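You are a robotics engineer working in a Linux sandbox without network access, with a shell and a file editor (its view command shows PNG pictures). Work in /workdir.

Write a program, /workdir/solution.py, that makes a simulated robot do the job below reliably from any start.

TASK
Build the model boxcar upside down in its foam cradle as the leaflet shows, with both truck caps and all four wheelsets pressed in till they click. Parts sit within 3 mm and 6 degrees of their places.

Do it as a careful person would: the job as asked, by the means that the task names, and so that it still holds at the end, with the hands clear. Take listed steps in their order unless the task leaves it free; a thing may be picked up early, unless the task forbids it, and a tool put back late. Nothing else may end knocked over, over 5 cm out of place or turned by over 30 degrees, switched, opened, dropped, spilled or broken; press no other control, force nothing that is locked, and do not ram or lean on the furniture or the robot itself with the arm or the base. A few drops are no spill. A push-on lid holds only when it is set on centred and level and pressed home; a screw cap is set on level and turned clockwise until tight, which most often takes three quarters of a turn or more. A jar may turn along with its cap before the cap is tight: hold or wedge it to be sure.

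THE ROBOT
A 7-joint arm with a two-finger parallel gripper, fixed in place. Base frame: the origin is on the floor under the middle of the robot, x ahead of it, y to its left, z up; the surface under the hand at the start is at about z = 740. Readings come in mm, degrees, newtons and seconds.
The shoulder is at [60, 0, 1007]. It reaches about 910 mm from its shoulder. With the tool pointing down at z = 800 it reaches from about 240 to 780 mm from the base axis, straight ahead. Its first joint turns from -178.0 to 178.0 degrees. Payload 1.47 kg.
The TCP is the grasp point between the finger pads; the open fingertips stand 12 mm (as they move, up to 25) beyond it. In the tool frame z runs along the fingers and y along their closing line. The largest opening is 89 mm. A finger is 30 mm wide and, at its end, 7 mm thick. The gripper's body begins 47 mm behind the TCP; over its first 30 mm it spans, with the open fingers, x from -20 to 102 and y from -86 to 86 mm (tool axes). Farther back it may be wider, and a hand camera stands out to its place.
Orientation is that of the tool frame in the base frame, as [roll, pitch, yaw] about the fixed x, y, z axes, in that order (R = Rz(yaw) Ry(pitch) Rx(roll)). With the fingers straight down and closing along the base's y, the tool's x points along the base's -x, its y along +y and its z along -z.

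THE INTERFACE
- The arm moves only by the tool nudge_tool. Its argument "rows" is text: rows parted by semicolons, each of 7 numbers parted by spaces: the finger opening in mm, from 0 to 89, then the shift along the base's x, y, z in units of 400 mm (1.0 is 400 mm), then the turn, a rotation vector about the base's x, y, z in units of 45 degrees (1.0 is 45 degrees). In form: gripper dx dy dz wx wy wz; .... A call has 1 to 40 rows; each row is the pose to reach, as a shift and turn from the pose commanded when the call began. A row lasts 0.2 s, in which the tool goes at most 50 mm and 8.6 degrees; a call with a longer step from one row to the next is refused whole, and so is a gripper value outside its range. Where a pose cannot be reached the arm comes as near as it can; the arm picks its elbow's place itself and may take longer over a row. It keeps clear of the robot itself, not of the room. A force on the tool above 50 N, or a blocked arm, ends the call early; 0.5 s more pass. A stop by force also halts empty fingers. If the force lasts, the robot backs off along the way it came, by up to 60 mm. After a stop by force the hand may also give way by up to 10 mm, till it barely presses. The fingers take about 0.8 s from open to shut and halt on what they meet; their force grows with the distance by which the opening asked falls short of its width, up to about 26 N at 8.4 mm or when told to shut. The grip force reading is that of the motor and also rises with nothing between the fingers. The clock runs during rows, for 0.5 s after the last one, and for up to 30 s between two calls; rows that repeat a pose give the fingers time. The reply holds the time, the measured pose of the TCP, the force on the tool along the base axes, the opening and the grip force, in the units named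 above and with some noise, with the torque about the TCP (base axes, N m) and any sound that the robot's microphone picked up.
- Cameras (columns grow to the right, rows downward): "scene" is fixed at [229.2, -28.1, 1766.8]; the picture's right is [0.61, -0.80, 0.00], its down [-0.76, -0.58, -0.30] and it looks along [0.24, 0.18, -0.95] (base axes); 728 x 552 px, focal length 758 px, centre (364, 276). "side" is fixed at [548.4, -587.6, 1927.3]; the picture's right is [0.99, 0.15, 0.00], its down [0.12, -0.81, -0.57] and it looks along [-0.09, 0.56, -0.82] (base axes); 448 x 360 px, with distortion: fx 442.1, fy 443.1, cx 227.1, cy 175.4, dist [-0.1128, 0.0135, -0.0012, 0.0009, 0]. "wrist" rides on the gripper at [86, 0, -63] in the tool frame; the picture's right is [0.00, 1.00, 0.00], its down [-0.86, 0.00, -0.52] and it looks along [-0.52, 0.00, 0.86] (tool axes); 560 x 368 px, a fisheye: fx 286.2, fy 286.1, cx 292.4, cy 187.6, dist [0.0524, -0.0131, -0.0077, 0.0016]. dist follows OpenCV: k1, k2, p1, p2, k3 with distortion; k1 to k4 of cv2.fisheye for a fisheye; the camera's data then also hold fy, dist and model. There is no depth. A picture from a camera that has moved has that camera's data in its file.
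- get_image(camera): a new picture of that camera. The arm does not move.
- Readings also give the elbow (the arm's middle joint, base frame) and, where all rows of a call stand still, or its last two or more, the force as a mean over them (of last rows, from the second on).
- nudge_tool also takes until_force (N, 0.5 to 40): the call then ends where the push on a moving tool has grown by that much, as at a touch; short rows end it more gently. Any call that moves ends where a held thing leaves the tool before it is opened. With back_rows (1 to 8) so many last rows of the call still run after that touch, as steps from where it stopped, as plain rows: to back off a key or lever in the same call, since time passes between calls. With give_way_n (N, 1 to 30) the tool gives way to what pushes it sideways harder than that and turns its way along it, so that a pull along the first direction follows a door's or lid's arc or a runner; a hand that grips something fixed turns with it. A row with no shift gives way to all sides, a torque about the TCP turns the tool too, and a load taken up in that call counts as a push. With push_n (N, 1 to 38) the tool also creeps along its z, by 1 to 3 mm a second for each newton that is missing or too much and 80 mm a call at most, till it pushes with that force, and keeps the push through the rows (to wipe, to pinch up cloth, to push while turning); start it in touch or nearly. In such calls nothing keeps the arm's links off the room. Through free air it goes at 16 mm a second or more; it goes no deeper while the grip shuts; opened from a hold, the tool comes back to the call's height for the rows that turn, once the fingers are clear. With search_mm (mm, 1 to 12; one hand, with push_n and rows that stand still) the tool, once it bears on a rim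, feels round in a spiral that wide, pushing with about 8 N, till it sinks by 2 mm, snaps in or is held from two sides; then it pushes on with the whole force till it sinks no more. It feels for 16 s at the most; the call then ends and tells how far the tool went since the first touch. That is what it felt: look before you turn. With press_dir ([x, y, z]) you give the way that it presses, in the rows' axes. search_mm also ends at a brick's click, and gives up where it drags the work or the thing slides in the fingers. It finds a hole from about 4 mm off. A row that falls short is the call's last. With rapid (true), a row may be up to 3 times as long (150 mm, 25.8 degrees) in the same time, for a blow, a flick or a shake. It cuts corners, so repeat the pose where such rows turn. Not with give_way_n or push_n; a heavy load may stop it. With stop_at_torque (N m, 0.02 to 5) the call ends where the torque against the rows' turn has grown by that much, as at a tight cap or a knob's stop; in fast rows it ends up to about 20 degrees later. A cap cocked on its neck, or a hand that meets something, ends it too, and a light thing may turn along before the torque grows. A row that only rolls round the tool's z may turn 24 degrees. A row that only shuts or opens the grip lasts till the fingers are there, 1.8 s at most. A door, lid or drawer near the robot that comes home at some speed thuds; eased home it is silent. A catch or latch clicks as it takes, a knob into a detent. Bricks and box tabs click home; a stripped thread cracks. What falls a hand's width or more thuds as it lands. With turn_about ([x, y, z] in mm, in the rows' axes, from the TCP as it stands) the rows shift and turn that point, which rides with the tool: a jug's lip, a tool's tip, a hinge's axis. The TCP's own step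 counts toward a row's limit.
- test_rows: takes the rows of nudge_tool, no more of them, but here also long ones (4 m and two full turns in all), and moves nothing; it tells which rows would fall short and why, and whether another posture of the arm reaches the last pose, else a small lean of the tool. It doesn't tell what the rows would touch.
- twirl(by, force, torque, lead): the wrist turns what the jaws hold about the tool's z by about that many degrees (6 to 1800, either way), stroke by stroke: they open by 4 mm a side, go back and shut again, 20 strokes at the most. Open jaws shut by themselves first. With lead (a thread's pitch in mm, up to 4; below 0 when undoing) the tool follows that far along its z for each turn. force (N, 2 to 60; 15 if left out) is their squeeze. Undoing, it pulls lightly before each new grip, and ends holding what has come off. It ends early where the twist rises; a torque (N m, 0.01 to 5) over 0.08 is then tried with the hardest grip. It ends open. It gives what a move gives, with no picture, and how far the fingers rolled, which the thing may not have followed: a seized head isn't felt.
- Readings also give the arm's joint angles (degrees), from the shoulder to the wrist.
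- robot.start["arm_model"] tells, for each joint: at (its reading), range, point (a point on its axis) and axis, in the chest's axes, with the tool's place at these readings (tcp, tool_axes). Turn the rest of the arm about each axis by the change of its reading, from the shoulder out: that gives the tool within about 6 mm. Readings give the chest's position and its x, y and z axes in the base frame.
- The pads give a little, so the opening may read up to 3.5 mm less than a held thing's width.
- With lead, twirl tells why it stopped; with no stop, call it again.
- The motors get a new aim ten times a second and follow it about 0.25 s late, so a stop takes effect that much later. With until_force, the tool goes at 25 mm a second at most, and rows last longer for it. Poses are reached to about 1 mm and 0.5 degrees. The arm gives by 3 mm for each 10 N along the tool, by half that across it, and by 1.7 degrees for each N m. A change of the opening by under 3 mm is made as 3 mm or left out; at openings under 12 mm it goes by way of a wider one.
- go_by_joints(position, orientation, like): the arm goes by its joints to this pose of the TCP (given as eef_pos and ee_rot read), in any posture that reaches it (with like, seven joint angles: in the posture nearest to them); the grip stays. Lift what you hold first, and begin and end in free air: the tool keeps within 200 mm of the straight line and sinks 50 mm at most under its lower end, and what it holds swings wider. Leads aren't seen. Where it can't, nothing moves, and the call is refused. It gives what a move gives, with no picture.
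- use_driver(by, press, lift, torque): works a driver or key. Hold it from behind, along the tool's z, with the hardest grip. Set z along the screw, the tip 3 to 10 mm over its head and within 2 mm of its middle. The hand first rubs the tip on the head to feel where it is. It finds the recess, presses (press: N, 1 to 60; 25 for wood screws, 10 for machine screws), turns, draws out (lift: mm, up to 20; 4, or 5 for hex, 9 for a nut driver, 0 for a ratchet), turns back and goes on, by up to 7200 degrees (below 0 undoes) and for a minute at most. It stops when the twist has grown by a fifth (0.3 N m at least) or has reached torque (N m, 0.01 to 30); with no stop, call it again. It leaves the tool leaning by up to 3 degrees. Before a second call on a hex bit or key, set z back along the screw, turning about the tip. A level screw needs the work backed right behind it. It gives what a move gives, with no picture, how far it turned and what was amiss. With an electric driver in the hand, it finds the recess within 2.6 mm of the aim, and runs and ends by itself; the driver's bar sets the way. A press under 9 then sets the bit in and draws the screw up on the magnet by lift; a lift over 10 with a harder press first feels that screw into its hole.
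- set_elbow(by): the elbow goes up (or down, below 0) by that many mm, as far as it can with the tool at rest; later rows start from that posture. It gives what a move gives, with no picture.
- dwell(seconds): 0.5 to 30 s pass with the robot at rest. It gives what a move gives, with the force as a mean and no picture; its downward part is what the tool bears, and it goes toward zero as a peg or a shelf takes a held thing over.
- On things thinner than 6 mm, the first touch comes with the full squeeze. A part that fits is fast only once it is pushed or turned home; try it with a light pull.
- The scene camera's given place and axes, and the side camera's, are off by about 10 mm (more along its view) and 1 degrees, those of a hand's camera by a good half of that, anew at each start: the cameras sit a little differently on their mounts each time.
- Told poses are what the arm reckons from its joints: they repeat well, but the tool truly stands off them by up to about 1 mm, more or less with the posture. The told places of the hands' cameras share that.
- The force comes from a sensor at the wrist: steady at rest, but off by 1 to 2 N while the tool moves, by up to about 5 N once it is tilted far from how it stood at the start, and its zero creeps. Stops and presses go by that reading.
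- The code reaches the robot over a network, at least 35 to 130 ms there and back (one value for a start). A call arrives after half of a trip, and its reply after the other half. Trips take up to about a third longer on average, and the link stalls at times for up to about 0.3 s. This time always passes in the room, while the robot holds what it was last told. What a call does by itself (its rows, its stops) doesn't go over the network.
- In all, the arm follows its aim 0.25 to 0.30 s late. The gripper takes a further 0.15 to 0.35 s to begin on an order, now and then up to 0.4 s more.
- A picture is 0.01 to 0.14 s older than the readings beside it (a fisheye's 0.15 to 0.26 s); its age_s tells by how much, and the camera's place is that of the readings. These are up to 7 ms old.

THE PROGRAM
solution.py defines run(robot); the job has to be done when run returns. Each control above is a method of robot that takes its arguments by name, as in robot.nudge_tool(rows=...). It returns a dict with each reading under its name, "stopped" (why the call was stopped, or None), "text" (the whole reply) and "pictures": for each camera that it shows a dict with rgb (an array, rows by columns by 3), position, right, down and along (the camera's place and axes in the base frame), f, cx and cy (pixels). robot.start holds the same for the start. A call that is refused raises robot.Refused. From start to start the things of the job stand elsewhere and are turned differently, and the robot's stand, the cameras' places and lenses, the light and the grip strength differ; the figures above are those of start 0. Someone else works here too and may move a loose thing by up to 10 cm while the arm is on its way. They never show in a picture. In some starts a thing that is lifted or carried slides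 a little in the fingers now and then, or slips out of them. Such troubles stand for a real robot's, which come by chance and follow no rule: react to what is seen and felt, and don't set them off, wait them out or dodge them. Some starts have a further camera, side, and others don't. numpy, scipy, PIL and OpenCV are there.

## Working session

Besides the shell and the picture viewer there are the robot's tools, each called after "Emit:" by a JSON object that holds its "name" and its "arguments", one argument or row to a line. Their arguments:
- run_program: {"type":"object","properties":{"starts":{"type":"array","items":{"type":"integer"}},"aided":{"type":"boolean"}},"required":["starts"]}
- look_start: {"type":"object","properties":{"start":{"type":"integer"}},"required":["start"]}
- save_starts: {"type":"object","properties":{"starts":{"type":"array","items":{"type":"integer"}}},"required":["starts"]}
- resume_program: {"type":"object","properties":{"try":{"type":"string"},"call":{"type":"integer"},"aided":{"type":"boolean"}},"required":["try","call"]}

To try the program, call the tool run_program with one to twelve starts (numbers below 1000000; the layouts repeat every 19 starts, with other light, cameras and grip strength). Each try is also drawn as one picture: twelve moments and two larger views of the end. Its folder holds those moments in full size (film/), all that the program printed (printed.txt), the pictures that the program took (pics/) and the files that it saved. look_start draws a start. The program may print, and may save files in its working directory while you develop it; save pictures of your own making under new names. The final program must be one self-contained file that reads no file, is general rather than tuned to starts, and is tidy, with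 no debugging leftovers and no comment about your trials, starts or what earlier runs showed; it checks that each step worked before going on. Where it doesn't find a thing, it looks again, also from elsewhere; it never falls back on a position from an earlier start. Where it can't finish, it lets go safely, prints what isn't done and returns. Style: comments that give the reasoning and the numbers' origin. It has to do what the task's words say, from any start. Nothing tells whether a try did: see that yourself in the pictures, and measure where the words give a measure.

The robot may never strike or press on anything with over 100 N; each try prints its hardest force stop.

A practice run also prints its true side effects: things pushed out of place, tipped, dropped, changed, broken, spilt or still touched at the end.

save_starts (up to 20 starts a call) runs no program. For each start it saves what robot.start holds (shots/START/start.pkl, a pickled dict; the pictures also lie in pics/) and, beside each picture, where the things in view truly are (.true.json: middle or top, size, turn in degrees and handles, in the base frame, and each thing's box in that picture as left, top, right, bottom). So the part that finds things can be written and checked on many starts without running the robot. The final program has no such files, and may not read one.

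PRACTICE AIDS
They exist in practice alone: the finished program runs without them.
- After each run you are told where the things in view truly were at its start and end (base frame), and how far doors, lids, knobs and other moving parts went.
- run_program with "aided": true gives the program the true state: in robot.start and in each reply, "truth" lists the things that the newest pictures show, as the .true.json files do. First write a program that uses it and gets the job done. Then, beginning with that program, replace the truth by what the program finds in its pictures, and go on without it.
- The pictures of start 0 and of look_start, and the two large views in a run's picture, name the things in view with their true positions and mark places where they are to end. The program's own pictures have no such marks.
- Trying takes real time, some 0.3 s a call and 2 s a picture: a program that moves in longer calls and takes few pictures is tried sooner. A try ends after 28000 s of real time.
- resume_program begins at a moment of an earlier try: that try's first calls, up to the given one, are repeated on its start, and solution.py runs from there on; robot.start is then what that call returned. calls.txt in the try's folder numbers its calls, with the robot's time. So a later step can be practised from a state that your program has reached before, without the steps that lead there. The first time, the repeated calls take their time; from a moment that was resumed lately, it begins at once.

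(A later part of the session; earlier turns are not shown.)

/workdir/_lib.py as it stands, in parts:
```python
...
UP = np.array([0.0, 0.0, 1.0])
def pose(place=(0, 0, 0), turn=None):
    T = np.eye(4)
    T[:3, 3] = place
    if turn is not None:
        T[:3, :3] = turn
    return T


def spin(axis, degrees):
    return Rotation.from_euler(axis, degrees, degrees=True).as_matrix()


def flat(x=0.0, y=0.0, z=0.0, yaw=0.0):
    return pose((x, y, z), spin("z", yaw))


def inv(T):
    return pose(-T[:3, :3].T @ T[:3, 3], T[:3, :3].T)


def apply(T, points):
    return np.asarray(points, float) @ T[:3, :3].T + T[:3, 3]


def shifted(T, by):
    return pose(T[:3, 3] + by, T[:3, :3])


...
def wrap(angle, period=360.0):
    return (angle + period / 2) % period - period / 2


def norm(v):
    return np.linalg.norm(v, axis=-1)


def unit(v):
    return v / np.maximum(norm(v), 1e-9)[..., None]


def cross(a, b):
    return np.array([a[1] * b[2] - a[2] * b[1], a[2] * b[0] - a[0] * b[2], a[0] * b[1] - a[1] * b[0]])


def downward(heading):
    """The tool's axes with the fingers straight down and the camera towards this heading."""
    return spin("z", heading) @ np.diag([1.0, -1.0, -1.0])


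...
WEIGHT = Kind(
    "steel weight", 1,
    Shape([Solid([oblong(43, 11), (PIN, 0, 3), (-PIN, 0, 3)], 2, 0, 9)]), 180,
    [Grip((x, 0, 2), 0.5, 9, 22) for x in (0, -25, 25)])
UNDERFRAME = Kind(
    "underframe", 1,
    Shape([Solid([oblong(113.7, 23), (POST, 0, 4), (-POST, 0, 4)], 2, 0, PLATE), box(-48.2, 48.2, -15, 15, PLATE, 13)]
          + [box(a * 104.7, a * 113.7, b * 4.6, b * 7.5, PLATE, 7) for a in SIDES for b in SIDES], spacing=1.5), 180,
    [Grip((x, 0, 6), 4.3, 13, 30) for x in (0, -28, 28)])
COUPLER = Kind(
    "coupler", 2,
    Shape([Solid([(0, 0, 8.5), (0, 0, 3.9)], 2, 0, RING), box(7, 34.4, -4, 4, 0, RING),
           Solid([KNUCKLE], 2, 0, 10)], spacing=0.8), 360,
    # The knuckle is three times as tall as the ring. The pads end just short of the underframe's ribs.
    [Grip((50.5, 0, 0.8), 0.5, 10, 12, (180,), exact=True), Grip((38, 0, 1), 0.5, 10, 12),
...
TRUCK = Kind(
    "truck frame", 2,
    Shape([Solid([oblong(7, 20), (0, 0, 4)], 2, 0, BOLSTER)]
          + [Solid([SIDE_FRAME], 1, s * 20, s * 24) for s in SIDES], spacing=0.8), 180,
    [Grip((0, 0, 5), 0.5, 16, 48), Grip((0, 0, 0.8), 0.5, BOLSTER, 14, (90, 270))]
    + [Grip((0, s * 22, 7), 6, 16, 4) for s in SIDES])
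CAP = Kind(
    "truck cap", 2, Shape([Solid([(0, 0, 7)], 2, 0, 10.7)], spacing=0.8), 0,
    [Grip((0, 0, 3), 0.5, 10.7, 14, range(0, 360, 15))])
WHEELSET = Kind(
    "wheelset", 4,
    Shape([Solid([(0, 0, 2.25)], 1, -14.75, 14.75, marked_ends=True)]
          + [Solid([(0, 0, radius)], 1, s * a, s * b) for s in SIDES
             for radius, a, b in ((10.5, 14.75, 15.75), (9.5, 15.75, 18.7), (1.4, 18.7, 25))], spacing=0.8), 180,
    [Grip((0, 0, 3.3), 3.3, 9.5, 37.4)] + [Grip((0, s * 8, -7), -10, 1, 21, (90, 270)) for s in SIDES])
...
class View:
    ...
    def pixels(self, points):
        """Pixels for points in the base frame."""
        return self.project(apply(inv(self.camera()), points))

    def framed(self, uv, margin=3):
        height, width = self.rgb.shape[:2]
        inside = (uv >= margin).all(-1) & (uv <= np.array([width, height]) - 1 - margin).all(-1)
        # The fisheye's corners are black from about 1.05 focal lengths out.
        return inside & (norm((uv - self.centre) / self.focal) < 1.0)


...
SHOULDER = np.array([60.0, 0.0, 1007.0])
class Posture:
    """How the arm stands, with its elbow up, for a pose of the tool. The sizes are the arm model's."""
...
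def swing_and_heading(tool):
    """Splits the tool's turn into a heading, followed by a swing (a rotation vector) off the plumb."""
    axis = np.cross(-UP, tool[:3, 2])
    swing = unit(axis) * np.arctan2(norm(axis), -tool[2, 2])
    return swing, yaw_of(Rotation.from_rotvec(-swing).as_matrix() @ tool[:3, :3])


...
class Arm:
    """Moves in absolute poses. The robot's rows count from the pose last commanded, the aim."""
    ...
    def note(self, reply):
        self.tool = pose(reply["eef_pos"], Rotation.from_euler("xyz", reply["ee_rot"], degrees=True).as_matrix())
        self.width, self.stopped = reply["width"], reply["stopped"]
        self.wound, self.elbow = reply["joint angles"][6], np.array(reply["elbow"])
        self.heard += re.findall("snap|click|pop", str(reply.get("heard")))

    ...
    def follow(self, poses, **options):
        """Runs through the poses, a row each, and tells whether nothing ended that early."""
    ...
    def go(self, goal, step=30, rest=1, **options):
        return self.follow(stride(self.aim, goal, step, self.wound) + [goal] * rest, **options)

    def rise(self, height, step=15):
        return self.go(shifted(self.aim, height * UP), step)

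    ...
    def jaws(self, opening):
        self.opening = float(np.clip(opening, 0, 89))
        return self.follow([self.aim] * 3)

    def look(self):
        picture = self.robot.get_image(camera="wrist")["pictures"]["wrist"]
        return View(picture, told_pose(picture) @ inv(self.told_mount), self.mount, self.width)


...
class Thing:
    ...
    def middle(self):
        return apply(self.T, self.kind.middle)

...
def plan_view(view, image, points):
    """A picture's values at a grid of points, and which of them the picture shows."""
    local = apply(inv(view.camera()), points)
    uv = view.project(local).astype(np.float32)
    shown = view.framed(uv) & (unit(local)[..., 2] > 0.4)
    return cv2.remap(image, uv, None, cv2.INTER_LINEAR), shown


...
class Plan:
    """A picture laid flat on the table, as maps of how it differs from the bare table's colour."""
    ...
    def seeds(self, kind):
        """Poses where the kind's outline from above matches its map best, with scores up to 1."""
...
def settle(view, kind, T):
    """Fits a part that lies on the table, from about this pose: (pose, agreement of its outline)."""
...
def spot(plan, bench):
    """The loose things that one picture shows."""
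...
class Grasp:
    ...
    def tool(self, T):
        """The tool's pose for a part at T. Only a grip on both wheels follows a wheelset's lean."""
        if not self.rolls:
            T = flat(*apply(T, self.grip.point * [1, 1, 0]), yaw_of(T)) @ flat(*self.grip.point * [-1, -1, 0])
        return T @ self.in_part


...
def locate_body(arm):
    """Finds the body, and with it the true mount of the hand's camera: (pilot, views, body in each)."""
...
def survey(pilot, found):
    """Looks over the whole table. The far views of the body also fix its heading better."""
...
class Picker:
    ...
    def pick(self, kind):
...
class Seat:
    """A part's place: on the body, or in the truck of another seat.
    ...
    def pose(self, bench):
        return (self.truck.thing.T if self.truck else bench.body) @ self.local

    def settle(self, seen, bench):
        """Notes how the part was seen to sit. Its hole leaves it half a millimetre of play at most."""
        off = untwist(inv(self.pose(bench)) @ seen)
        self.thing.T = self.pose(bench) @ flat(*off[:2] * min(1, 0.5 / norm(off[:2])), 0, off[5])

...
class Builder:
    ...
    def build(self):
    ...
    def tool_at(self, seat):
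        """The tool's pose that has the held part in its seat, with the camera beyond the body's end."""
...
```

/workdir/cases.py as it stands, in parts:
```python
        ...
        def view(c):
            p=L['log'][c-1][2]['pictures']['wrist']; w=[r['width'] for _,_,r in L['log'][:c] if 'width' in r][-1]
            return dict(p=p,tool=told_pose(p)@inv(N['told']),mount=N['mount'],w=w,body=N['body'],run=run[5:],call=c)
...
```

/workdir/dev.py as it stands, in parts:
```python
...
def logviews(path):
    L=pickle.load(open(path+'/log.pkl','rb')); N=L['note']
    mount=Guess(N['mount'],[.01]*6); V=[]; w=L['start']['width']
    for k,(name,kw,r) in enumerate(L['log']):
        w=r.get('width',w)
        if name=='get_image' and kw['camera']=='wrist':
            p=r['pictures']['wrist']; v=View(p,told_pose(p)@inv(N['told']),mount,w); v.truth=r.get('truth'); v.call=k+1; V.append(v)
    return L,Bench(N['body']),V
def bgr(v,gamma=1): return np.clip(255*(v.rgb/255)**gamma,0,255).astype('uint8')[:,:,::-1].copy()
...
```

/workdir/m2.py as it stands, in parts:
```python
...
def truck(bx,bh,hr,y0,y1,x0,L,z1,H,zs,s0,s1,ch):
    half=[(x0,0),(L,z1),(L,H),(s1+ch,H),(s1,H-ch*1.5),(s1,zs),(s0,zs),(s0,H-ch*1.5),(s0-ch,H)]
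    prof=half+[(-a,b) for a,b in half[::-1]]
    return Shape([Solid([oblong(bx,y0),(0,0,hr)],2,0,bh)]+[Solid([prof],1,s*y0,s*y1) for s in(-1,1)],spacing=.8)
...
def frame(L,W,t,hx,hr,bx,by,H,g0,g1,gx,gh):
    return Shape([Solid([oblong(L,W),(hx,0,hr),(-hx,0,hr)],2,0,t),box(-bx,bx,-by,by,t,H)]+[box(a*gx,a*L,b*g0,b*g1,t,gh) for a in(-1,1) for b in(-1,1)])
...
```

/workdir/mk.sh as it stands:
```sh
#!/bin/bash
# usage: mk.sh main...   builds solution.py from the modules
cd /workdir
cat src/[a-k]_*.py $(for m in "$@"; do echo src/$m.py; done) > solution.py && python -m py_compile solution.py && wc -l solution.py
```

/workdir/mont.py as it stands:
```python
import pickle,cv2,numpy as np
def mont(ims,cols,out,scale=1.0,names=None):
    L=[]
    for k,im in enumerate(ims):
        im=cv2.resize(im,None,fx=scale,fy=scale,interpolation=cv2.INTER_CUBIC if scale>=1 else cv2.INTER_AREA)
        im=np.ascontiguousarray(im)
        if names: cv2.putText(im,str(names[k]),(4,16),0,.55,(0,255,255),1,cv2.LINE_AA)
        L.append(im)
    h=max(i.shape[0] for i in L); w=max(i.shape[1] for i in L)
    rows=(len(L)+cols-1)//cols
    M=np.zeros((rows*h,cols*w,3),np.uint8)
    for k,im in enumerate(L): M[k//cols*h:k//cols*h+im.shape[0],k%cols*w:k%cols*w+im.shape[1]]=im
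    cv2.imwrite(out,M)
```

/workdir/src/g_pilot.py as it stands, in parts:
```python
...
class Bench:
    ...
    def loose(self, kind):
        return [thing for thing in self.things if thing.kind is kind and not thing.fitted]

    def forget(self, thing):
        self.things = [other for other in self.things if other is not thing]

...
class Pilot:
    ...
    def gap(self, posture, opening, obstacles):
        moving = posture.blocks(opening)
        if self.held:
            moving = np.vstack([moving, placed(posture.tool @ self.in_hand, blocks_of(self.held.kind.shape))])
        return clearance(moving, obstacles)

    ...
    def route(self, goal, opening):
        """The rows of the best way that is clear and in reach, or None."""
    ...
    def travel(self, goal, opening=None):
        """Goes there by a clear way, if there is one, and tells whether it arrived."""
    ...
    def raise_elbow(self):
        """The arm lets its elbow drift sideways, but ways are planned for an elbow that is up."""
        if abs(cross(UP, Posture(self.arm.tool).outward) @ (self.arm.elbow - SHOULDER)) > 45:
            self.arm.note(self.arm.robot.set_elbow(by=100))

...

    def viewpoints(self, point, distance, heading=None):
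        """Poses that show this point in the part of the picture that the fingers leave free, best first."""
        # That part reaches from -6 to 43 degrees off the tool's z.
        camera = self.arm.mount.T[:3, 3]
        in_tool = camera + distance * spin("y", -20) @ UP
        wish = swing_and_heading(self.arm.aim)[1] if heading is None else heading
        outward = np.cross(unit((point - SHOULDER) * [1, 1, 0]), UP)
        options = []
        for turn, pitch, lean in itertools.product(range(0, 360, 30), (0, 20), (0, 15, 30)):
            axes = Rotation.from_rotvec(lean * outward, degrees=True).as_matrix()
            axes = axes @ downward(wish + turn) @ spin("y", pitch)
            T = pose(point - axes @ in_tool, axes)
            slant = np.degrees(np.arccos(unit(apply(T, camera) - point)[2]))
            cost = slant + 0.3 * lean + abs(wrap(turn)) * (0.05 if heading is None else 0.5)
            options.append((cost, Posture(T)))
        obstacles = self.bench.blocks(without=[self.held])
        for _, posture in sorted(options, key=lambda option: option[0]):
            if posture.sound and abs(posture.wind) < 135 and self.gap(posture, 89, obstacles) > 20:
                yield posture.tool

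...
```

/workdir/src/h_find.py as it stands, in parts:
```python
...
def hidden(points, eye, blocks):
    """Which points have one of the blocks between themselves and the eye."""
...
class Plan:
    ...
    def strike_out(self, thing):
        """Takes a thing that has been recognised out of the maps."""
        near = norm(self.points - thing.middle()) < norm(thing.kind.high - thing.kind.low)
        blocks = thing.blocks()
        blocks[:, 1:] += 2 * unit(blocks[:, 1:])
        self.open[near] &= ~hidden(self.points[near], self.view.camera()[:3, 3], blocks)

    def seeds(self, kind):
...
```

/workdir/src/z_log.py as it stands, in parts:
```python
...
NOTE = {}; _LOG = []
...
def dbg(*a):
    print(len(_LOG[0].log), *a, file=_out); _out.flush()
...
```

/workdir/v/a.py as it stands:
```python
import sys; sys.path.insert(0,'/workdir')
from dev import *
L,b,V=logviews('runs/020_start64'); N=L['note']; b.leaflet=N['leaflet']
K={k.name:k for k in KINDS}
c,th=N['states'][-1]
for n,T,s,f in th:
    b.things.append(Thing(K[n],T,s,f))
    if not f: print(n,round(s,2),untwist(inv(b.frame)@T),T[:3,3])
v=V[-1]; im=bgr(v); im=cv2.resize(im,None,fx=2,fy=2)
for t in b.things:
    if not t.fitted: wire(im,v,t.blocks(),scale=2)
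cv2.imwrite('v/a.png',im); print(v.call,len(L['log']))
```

View /workdir/v/a.png

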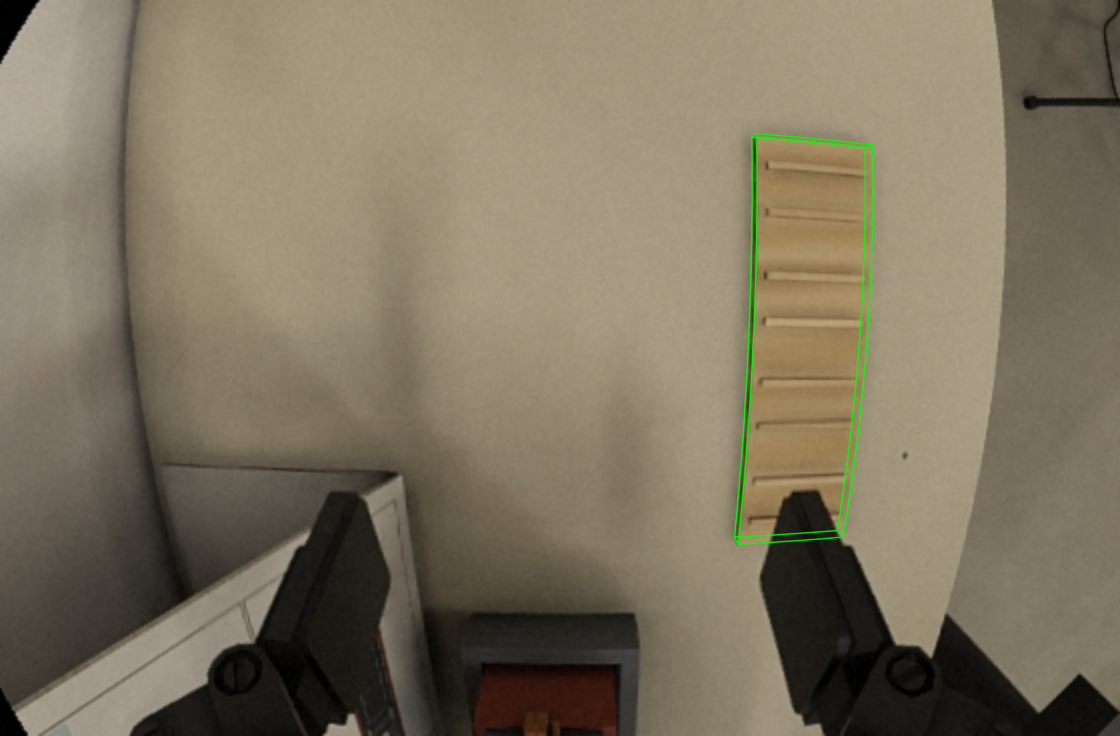

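```bash
cd /workdir && cat >> v/a.py <<'E'
print('true',apply(inv(b.frame),[431,10,750]))
for c,th in N['states']:
    print(c,[(round(s,2),apply(inv(b.frame),T[:3,3]).round().tolist()) for n,T,s,f in th if n=='wheelset' and not f])
plan=Plan(v,b)
for t in spot(plan,b): print(t.kind.name,t.score,apply(inv(b.frame),t.middle()))
ims=[]
for v in V[:12]:
    uv=v.pixels(np.array([431,10,750.]))
    if v.framed(uv): 
        plan=Plan(v,b); print(v.call,uv,[(round(t.score,2),apply(inv(b.frame),t.middle()).round().tolist()) for t in spot(plan,b) if t.kind is WHEELSET], [(round(m,2),apply(inv(b.frame),T[:3,3]).round().tolist(),round(settle(v,WHEELSET,T)[1],2)) for T,m in plan.seeds(WHEELSET) if norm(T[:2,3]-[431,10])<20])
        x,y=uv.astype(int); im=cv2.copyMakeBorder(bgr(v),50,50,50,50,0)[y:y+100,x:x+100]; ims.append(cv2.resize(im,None,fx=3,fy=3,interpolation=cv2.INTER_CUBIC))
cv2.imwrite('v/a.png',np.hstack(ims))
E
python v/a.py; grep -n "wheelset" runs/020_start64/dev.txt | grep approach
```

```text
wheelset holder 0.79 [ 250.16 -110.53   -2.34    0.     -0.     -0.01] [629.55 -92.41 737.5 ]
426 426
true [  37.31 -178.42   10.16]
37 [(np.float64(0.72), [284.0, -9.0, 9.0]), (np.float64(0.68), [282.0, 46.0, 9.0]), (np.float64(0.56), [261.0, -183.0, 11.0])]
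77 [(np.float64(0.72), [284.0, -9.0, 9.0]), (np.float64(0.68), [282.0, 46.0, 9.0]), (np.float64(0.56), [261.0, -183.0, 11.0])]
101 [(np.float64(0.72), [284.0, -9.0, 9.0]), (np.float64(0.68), [282.0, 46.0, 9.0]), (np.float64(0.56), [261.0, -183.0, 11.0])]
127 [(np.float64(0.72), [284.0, -9.0, 9.0]), (np.float64(0.68), [282.0, 46.0, 9.0]), (np.float64(0.56), [261.0, -183.0, 11.0])]
155 [(np.float64(0.72), [284.0, -9.0, 9.0]), (np.float64(0.68), [282.0, 46.0, 9.0]), (np.float64(0.56), [261.0, -183.0, 11.0])]
196 [(np.float64(0.69), [286.0, -9.0, 9.0]), (np.float64(0.68), [282.0, 46.0, 9.0]), (np.float64(0.56), [261.0, -183.0, 11.0])]
239 [(np.float64(0.82), [283.0, -9.0, 9.0]), (np.float64(0.74), [282.0, 47.0, 10.0]), (np.float64(0.68), [260.0, -184.0, 10.0])]
271 [(np.float64(0.82), [283.0, -9.0, 9.0]), (np.float64(0.74), [282.0, 47.0, 10.0]), (np.float64(0.68), [260.0, -184.0, 10.0])]
307 [(np.float64(0.82), [283.0, -9.0, 9.0]), (np.float64(0.74), [282.0, 47.0, 10.0]), (np.float64(0.68), [260.0, -184.0, 10.0])]
342 [(np.float64(0.68), [260.0, -184.0, 10.0]), (np.float64(0.68), [283.0, -11.0, 8.0])]
382 [(np.float64(0.68), [283.0, -11.0, 8.0])]
422 []
wheelset 0.27645244254633355 [106.4   57.36  10.47]
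wheelset holder 0.4950939068435231 [ 248.81 -109.98    2.84]
wheelset holder 0.4494320795674885 [ 252.97 -109.95    2.97]
wheelset holder 0.486706071514145 [ 268.88 -109.95    2.94]
wheelset holder 0.49474738850833705 [ 248.8  -109.98    2.85]
5 [311.21 275.72] [(np.float64(0.4), [3.0, -86.0, 10.0]), (np.float64(0.37), [-60.0, -89.0, 10.0]), (np.float64(0.41), [-14.0, -87.0, 10.0]), (np.float64(0.41), [-27.0, -88.0, 10.0]), (np.float64(0.32), [315.0, 138.0, 11.0]), (np.float64(0.69), [38.0, -179.0, 10.0]), (np.float64(0.62), [285.0, -8.0, 10.0])] []
8 [456.03 191.  ] [(np.float64(0.41), [-15.0, -87.0, 10.0]), (np.float64(0.42), [-47.0, -89.0, 10.0]), (np.float64(0.42), [-43.0, -88.0, 10.0]), (np.float64(0.66), [38.0, -180.0, 9.0])] []
11 [164.64 259.05] [(np.float64(0.41), [-12.0, -87.0, 10.0]), (np.float64(0.42), [-58.0, -89.0, 10.0]), (np.float64(0.4), [-30.0, -76.0, 10.0])] []
20 [517.12 326.1 ] [] []
23 [546.38 199.46] [] []
26 [417.91 193.47] [] []
30 [212.99 195.47] [] []
34 [ 57.33 202.86] [(np.float64(0.68), [260.0, -183.0, 9.0]), (np.float64(0.71), [283.0, -8.0, 10.0])] []
37 [ 87.88 334.  ] [(np.float64(0.58), [259.0, -184.0, 10.0]), (np.float64(0.68), [281.0, 46.0, 9.0]), (np.float64(0.73), [283.0, -9.0, 9.0]), (np.float64(0.33), [62.0, -76.0, 11.0])] []
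102:311 approach wheelset w37.4 turn 0 tilt 0 slide 0 skew 0 moved [-1.17 -0.35 -0.48 -2.87  0.02  1.49] agree 0.79 True
112:346 approach wheelset w37.4 turn 0 tilt 0 slide 0 skew 0 moved [ 0.75  0.15  0.69  2.1  -0.04 -1.38] agree 0.8 True
126:386 approach wheelset w37.4 turn 0 tilt 0 slide 0 skew 0 moved [ 0.76 -2.01  0.71 -0.7   0.    0.7 ] agree 0.81 True
```

View /workdir/v/a.png

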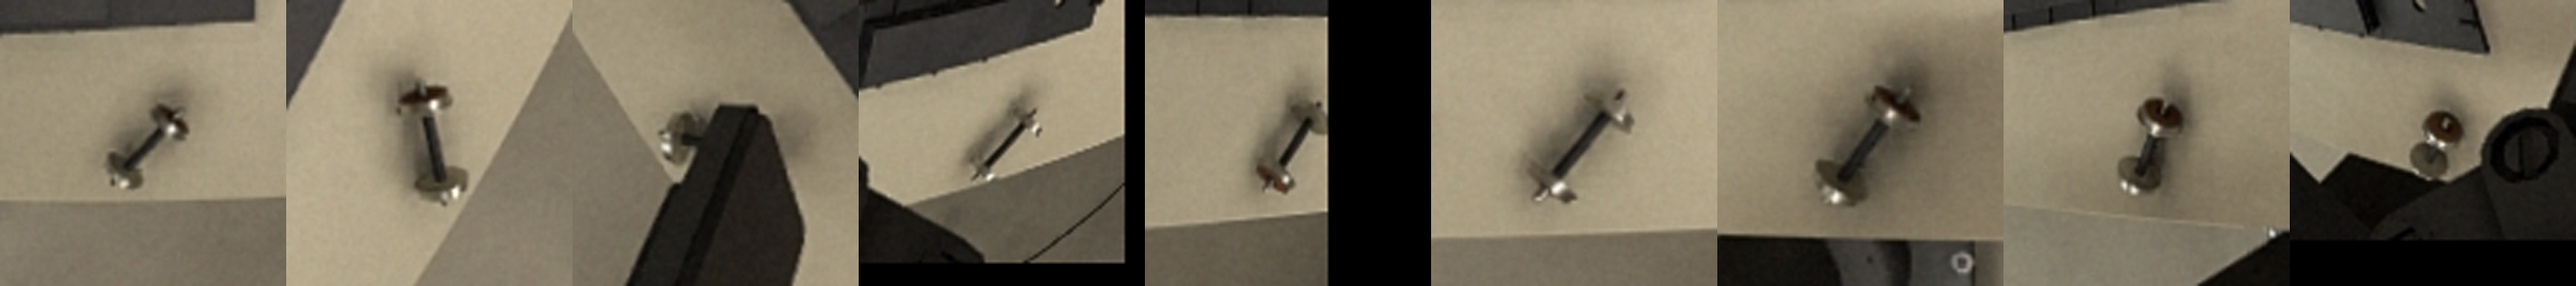

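```bash
cd /workdir && cat > v/a.py <<'E'
import sys; sys.path.insert(0,'/workdir')
from dev import *
L,b,V=logviews('runs/020_start64'); N=L['note']; b.leaflet=N['leaflet']
ims=[]
for v in V:
    if v.call in (26,30):
        plan=Plan(v,b)
        print(v.call,[(round(float(m),2),apply(inv(b.frame),T[:3,3]).round().tolist()) for T,m in plan.seeds(WHEELSET)])
        print([(t.kind.name,round(float(t.score),2),apply(inv(b.frame),t.middle()).round().tolist()) for t in spot(plan,b)])
        print([(round(float(m),2),apply(inv(b.frame),T[:3,3]).round().tolist()) for T,m in plan.seeds(WHEELSET)])
        rgb=plan_view(v,v.rgb,plan.points)[0][...,::-1]
        ims+=[rgb[::-1],np.dstack([plan.maps[WHEELSET]*255,plan.open*100,plan.inner*100])[::-1]]
cv2.imwrite('v/a.png',mont([i.astype('uint8') for i in ims],2) if 0 else np.vstack([np.hstack([cv2.resize(i.astype('uint8'),(640,400)) for i in ims[k:k+2]]) for k in (0,2)]))
E
python v/a.py
```

```text
26 [(0.85, [40.0, -179.0, 10.0]), (0.52, [48.0, -167.0, 10.0]), (0.52, [162.0, -31.0, 10.0]), (0.5, [-125.0, -127.0, 10.0]), (0.5, [-96.0, -125.0, 10.0]), (0.5, [-81.0, -125.0, 10.0]), (0.5, [-60.0, -124.0, 10.0]), (0.5, [-45.0, -124.0, 10.0]), (0.5, [-26.0, -122.0, 10.0]), (0.5, [9.0, -121.0, 10.0])]
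[('underframe', 0.8, [-28.0, -103.0, 6.0]), ('underframe', 0.8, [-28.0, -103.0, 6.0]), ('underframe', 0.8, [-28.0, -103.0, 6.0]), ('underframe', 0.57, [-11.0, -102.0, 6.0]), ('truck frame', 0.56, [189.0, -29.0, 8.0]), ('coupler', 0.81, [-195.0, -105.0, 5.0]), ('coupler', 0.7, [-280.0, -71.0, 5.0]), ('truck cap', 0.76, [-236.0, -186.0, 5.0])]
[(1.0, [-60.0, -124.0, 10.0]), (1.0, [-45.0, -124.0, 10.0]), (1.0, [-26.0, -122.0, 10.0]), (1.0, [9.0, -121.0, 10.0]), (1.0, [-6.0, -82.0, 10.0]), (1.0, [-11.0, -122.0, 10.0]), (1.0, [-39.0, -83.0, 10.0]), (0.94, [13.0, -80.0, 10.0]), (0.94, [-54.0, -83.0, 10.0]), (0.92, [-21.0, -82.0, 10.0])]
30 [(0.75, [163.0, -22.0, 10.0]), (0.75, [267.0, -184.0, 10.0]), (0.7, [207.0, -11.0, 10.0]), (0.68, [34.0, -182.0, 10.0]), (0.67, [168.0, -43.0, 10.0]), (0.64, [211.0, -32.0, 10.0]), (0.58, [292.0, -2.0, 10.0]), (0.5, [-122.0, -127.0, 10.0]), (0.5, [-90.0, -125.0, 10.0]), (0.5, [-48.0, -124.0, 10.0])]
[('underframe', 0.74, [-29.0, -103.0, 6.0]), ('underframe', 0.74, [-29.0, -103.0, 6.0]), ('underframe', 0.74, [-29.0, -103.0, 6.0]), ('underframe', 0.52, [1.0, -102.0, 6.0]), ('truck frame', 0.8, [188.0, -28.0, 8.0]), ('coupler', 0.62, [-196.0, -105.0, 5.0]), ('coupler', 0.3, [-192.0, -97.0, 5.0]), ('wheelset holder', 0.71, [250.0, -110.0, 3.0]), ('wheelset holder', 0.7, [249.0, -110.0, 3.0]), ('wheelset holder', 0.69, [250.0, -110.0, 3.0]), ('wheelset holder', 0.62, [234.0, -110.0, 3.0])]
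[(1.0, [-48.0, -124.0, 10.0]), (1.0, [-24.0, -122.0, 10.0]), (1.0, [-9.0, -122.0, 10.0]), (1.0, [9.0, -121.0, 10.0]), (1.0, [-47.0, -83.0, 10.0]), (1.0, [-63.0, -124.0, 10.0]), (0.99, [-12.0, -82.0, 10.0]), (0.92, [7.0, -80.0, 10.0]), (0.92, [-74.0, -85.0, 10.0]), (0.91, [-27.0, -82.0, 10.0])]
```

View /workdir/v/a.png

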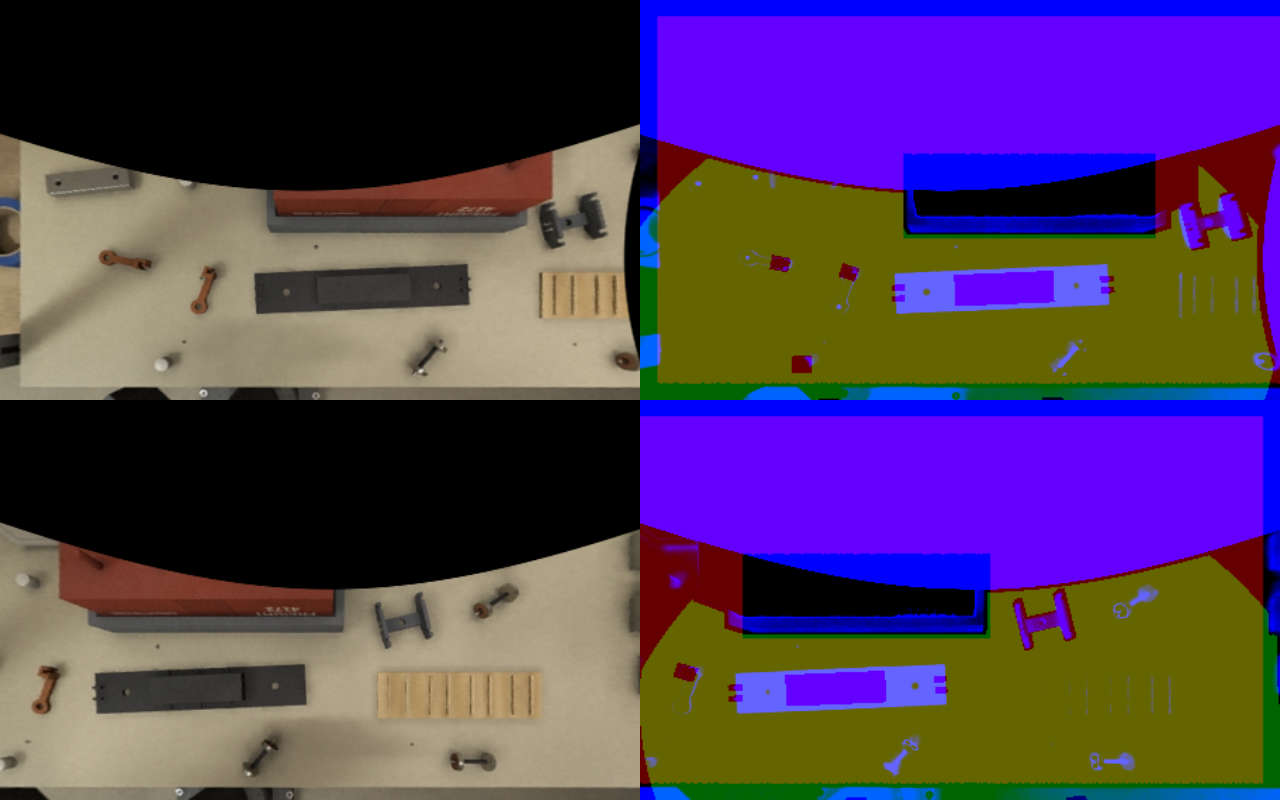

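```bash
cd /workdir && python - <<'E'
p='src/h_find.py'; s=open(p).read()
s=s.replace("""        near = norm(self.points - thing.middle()) < norm(thing.kind.high - thing.kind.low)
        blocks = thing.blocks()
        blocks[:, 1:] += 2 * unit(blocks[:, 1:])
        self.open[near] &= ~hidden(self.points[near], self.view.camera()[:3, 3], blocks)
""","""        blocks, eye = thing.blocks(), self.view.camera()[:3, 3]
        blocks[:, 1:] += 2 * unit(blocks[:, 1:])
        near = norm(self.points - thing.middle()) < norm(thing.kind.high - thing.kind.low)
        self.open[near] &= ~hidden(2 * self.points[near] - eye, eye, blocks)  # sight lines run on to the table
""")
open(p,'w').write(s)
p='src/g_pilot.py'; s=open(p).read()
a=s.index("    def viewpoints("); 
s=s[:a]+'''    def viewpoints(self, point, distance, heading=None, side=UP):
        """Poses that show this point, best first: from that side, with the camera towards that heading."""
        camera = self.arm.mount.T[:3, 3]
        wish = swing_and_heading(self.arm.aim)[1] if heading is None else heading
        outward = np.cross(unit((point - SHOULDER) * [1, 1, 0]), UP)
        options = []
        for turn, pitch, lean in itertools.product(range(0, 360, 30), (0, 20), (0, 15, 30)):
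            axes = Rotation.from_rotvec(lean * outward, degrees=True).as_matrix()
            axes = axes @ downward(wish + turn) @ spin("y", pitch)
            for aside in (0,) if side is UP else (0, -25, 25):
                # The fingers leave the picture free from -6 to 43 degrees off the tool's z.
                sight = axes @ spin("x", aside) @ spin("y", -20) @ UP
                slant = np.degrees(np.arccos(min(1, -sight @ side)))
                cost = slant + 0.3 * lean + abs(wrap(turn)) * (0.05 if heading is None else 0.5)
                options.append((cost, pose(point - distance * sight - axes @ camera, axes)))
        obstacles = self.bench.blocks(without=[self.held])
        for _, T in sorted(options, key=lambda option: option[0]):
            posture = Posture(T)
            if posture.sound and abs(posture.wind) < 135 and self.gap(posture, 89, obstacles) > 20:
                yield T

    def look_at(self, point, distance, heading=None, side=UP):
        """A picture of this point from about so far away, or None where the hand can't get to see it."""
        for T in itertools.islice(self.viewpoints(point, distance, heading, side), 4):
            if self.travel(T, 89):
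                return self.arm.look()
        return None


'''
open(p,'w').write(s)
E
cat > src/y7.py <<'E'
NAMES = {WEIGHT: 'steel weight', UNDERFRAME: 'underframe', COUPLER: 'knuckle coupler', TRUCK: 'truck frame', CAP: 'truck cap', WHEELSET: 'wheelset'}
def truths(robot, kind):
    out = []
    for cam in ('scene', 'wrist'):
        t = robot.get_image(camera=cam)['truth']
        out += [x for x in (t['things'] if isinstance(t, dict) else t) if x['name'] == NAMES[kind]]
    return out
def run(robot):
    arm = Arm(robot); rng = np.random.default_rng(int(abs(robot.start['eef_pos'][0]) * 10))
    pilot, found = locate_body(arm)
    survey(pilot, found)
    bench = pilot.bench
    NOTE['body'] = bench.body; NOTE['mount'] = arm.mount.T; NOTE['told'] = arm.told_mount; NOTE['leaflet'] = bench.leaflet
    b = Builder(pilot); seats = b.seats
    k = rng.choice([0, 1, 2, 4, 6, 8]); b.seats = seats[:k]; b.square = lambda s: 0
    b.build(); b.seats = seats
    todo = [seats[k]] + [s for s in seats[k + 1:9]]
    dropped = []; NOTE['drops'] = []
    for n, seat in enumerate(todo[:7]):
        if seat.truck and not seat.truck.thing: seat = Seat(WHEELSET, flat(98, 0, 18), 6.5, 1)
        for t in bench.loose(seat.kind):
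            if any(norm(t.middle() - d) < 15 for d in dropped): bench.forget(t)
        if not bench.loose(seat.kind): continue
        try: b.picker.pick(seat.kind)
        except Trouble as e:
            dbg('trouble', e); continue
        others = [t.middle() for t in bench.things if t.kind is seat.kind and t is not pilot.held] + [d for d in dropped]
        pilot.raise_elbow()
        rows = pilot.route(shifted(b.tool_at(seat), (seat.lead + 8) * UP), arm.width)
        if rows is None: return
        if n == 0:
            arm.follow(rows); arm.go(shifted(arm.aim, rng.normal(0, 2.5, 3) * [1, 1, 0])); arm.jaws(arm.width + 12)
        else:
            i = int(rng.uniform(0.2, 0.95) * len(rows))
            arm.follow(rows[:max(0, i - 6)]) if i > 6 else 0
            some = rows[max(0, i - 6):i + 3]
            text = arm.rows(some[:-5]) if len(some) > 5 else ''
            arm.opening = min(89, arm.width + 14)
            text = '; '.join(x for x in (text, arm.rows(some[-5:] + [some[-1]] * 2)) if x)
            arm.note(robot.nudge_tool(rows=text)); arm.aim = arm.tool
        at = arm.tool[:3, 3].copy(); bench.forget(pilot.held); pilot.held = None
        arm.rise(30)
        state = [(t.kind.name, t.T, t.score, t.fitted) for t in bench.things]
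        calls = []
        v = pilot.look_at(at * [1, 1, 0] + bench.level * UP, 260)
        if v: calls.append(len(robot.log))
        T = [t for t in truths(robot, seat.kind) if all(norm(t['centre'] - o) > 8 for o in others)]
        if not T: dbg('gone', seat.kind.name); continue
        t = min(T, key=lambda t: norm(t['centre'] - at)); c = np.array(t['centre']); dropped.append(c)
        if c[2] < 700: dbg('fell', t); continue
        for side in ((0, -0.5, 0.87), (0.45, 0.05, 0.87), (-0.45, 0.05, 0.87)):
            if pilot.look_at(c + rng.normal(0, 6, 3), 180, side=bench.frame[:3, :3] @ unit(np.array(side))): calls.append(len(robot.log))
        NOTE['drops'].append((seat.kind.name, at, t, calls, state))
        dbg('drop', seat.kind.name, apply(inv(bench.frame), at), apply(inv(bench.frame), c), t['tilt'])


E
./mk.sh y7 z_log; python v/a.py
```

```text
1942 solution.py
26 [(0.85, [40.0, -179.0, 10.0]), (0.52, [48.0, -167.0, 10.0]), (0.52, [162.0, -31.0, 10.0]), (0.5, [-125.0, -127.0, 10.0]), (0.5, [-96.0, -125.0, 10.0]), (0.5, [-81.0, -125.0, 10.0]), (0.5, [-60.0, -124.0, 10.0]), (0.5, [-45.0, -124.0, 10.0]), (0.5, [-26.0, -122.0, 10.0]), (0.5, [9.0, -121.0, 10.0])]
[('underframe', 0.8, [-28.0, -103.0, 6.0]), ('underframe', 0.8, [-28.0, -103.0, 6.0]), ('underframe', 0.8, [-28.0, -103.0, 6.0]), ('underframe', 0.57, [-11.0, -102.0, 6.0]), ('truck frame', 0.56, [189.0, -29.0, 8.0]), ('coupler', 0.81, [-195.0, -105.0, 5.0]), ('coupler', 0.7, [-280.0, -71.0, 5.0]), ('wheelset', 0.72, [38.0, -179.0, 10.0]), ('wheelset', 0.4, [42.0, -173.0, 11.0]), ('truck cap', 0.76, [-236.0, -186.0, 5.0])]
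[(0.49, [-389.0, -169.0, 10.0]), (0.4, [-389.0, -14.0, 10.0]), (0.38, [159.0, -100.0, 10.0]), (0.35, [240.0, -182.0, 10.0]), (0.33, [-389.0, -65.0, 10.0]), (0.31, [217.0, -112.0, 10.0]), (0.3, [159.0, -115.0, 10.0]), (0.3, [235.0, -109.0, 10.0]), (0.27, [-389.0, -184.0, 10.0]), (0.26, [-389.0, -154.0, 10.0])]
30 [(0.75, [163.0, -22.0, 10.0]), (0.75, [267.0, -184.0, 10.0]), (0.7, [207.0, -11.0, 10.0]), (0.68, [34.0, -182.0, 10.0]), (0.67, [168.0, -43.0, 10.0]), (0.64, [211.0, -32.0, 10.0]), (0.58, [292.0, -2.0, 10.0]), (0.5, [-122.0, -127.0, 10.0]), (0.5, [-90.0, -125.0, 10.0]), (0.5, [-48.0, -124.0, 10.0])]
[('underframe', 0.74, [-29.0, -103.0, 6.0]), ('underframe', 0.74, [-29.0, -103.0, 6.0]), ('underframe', 0.74, [-29.0, -103.0, 6.0]), ('underframe', 0.52, [1.0, -102.0, 6.0]), ('truck frame', 0.8, [188.0, -28.0, 8.0]), ('coupler', 0.62, [-196.0, -105.0, 5.0]), ('coupler', 0.3, [-192.0, -97.0, 5.0]), ('wheelset', 0.73, [261.0, -183.0, 10.0]), ('wheelset', 0.71, [38.0, -179.0, 9.0]), ('wheelset', 0.68, [285.0, -7.0, 10.0]), ('wheelset', 0.56, [261.0, -183.0, 10.0]), ('wheelset', 0.44, [39.0, -177.0, 10.0]), ('wheelset', 0.35, [284.0, -4.0, 10.0]), ('wheelset holder', 0.71, [250.0, -110.0, 3.0]), ('wheelset holder', 0.7, [249.0, -110.0, 3.0]), ('wheelset holder', 0.69, [250.0, -110.0, 3.0]), ('wheelset holder', 0.62, [234.0, -110.0, 3.0])]
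[]
```

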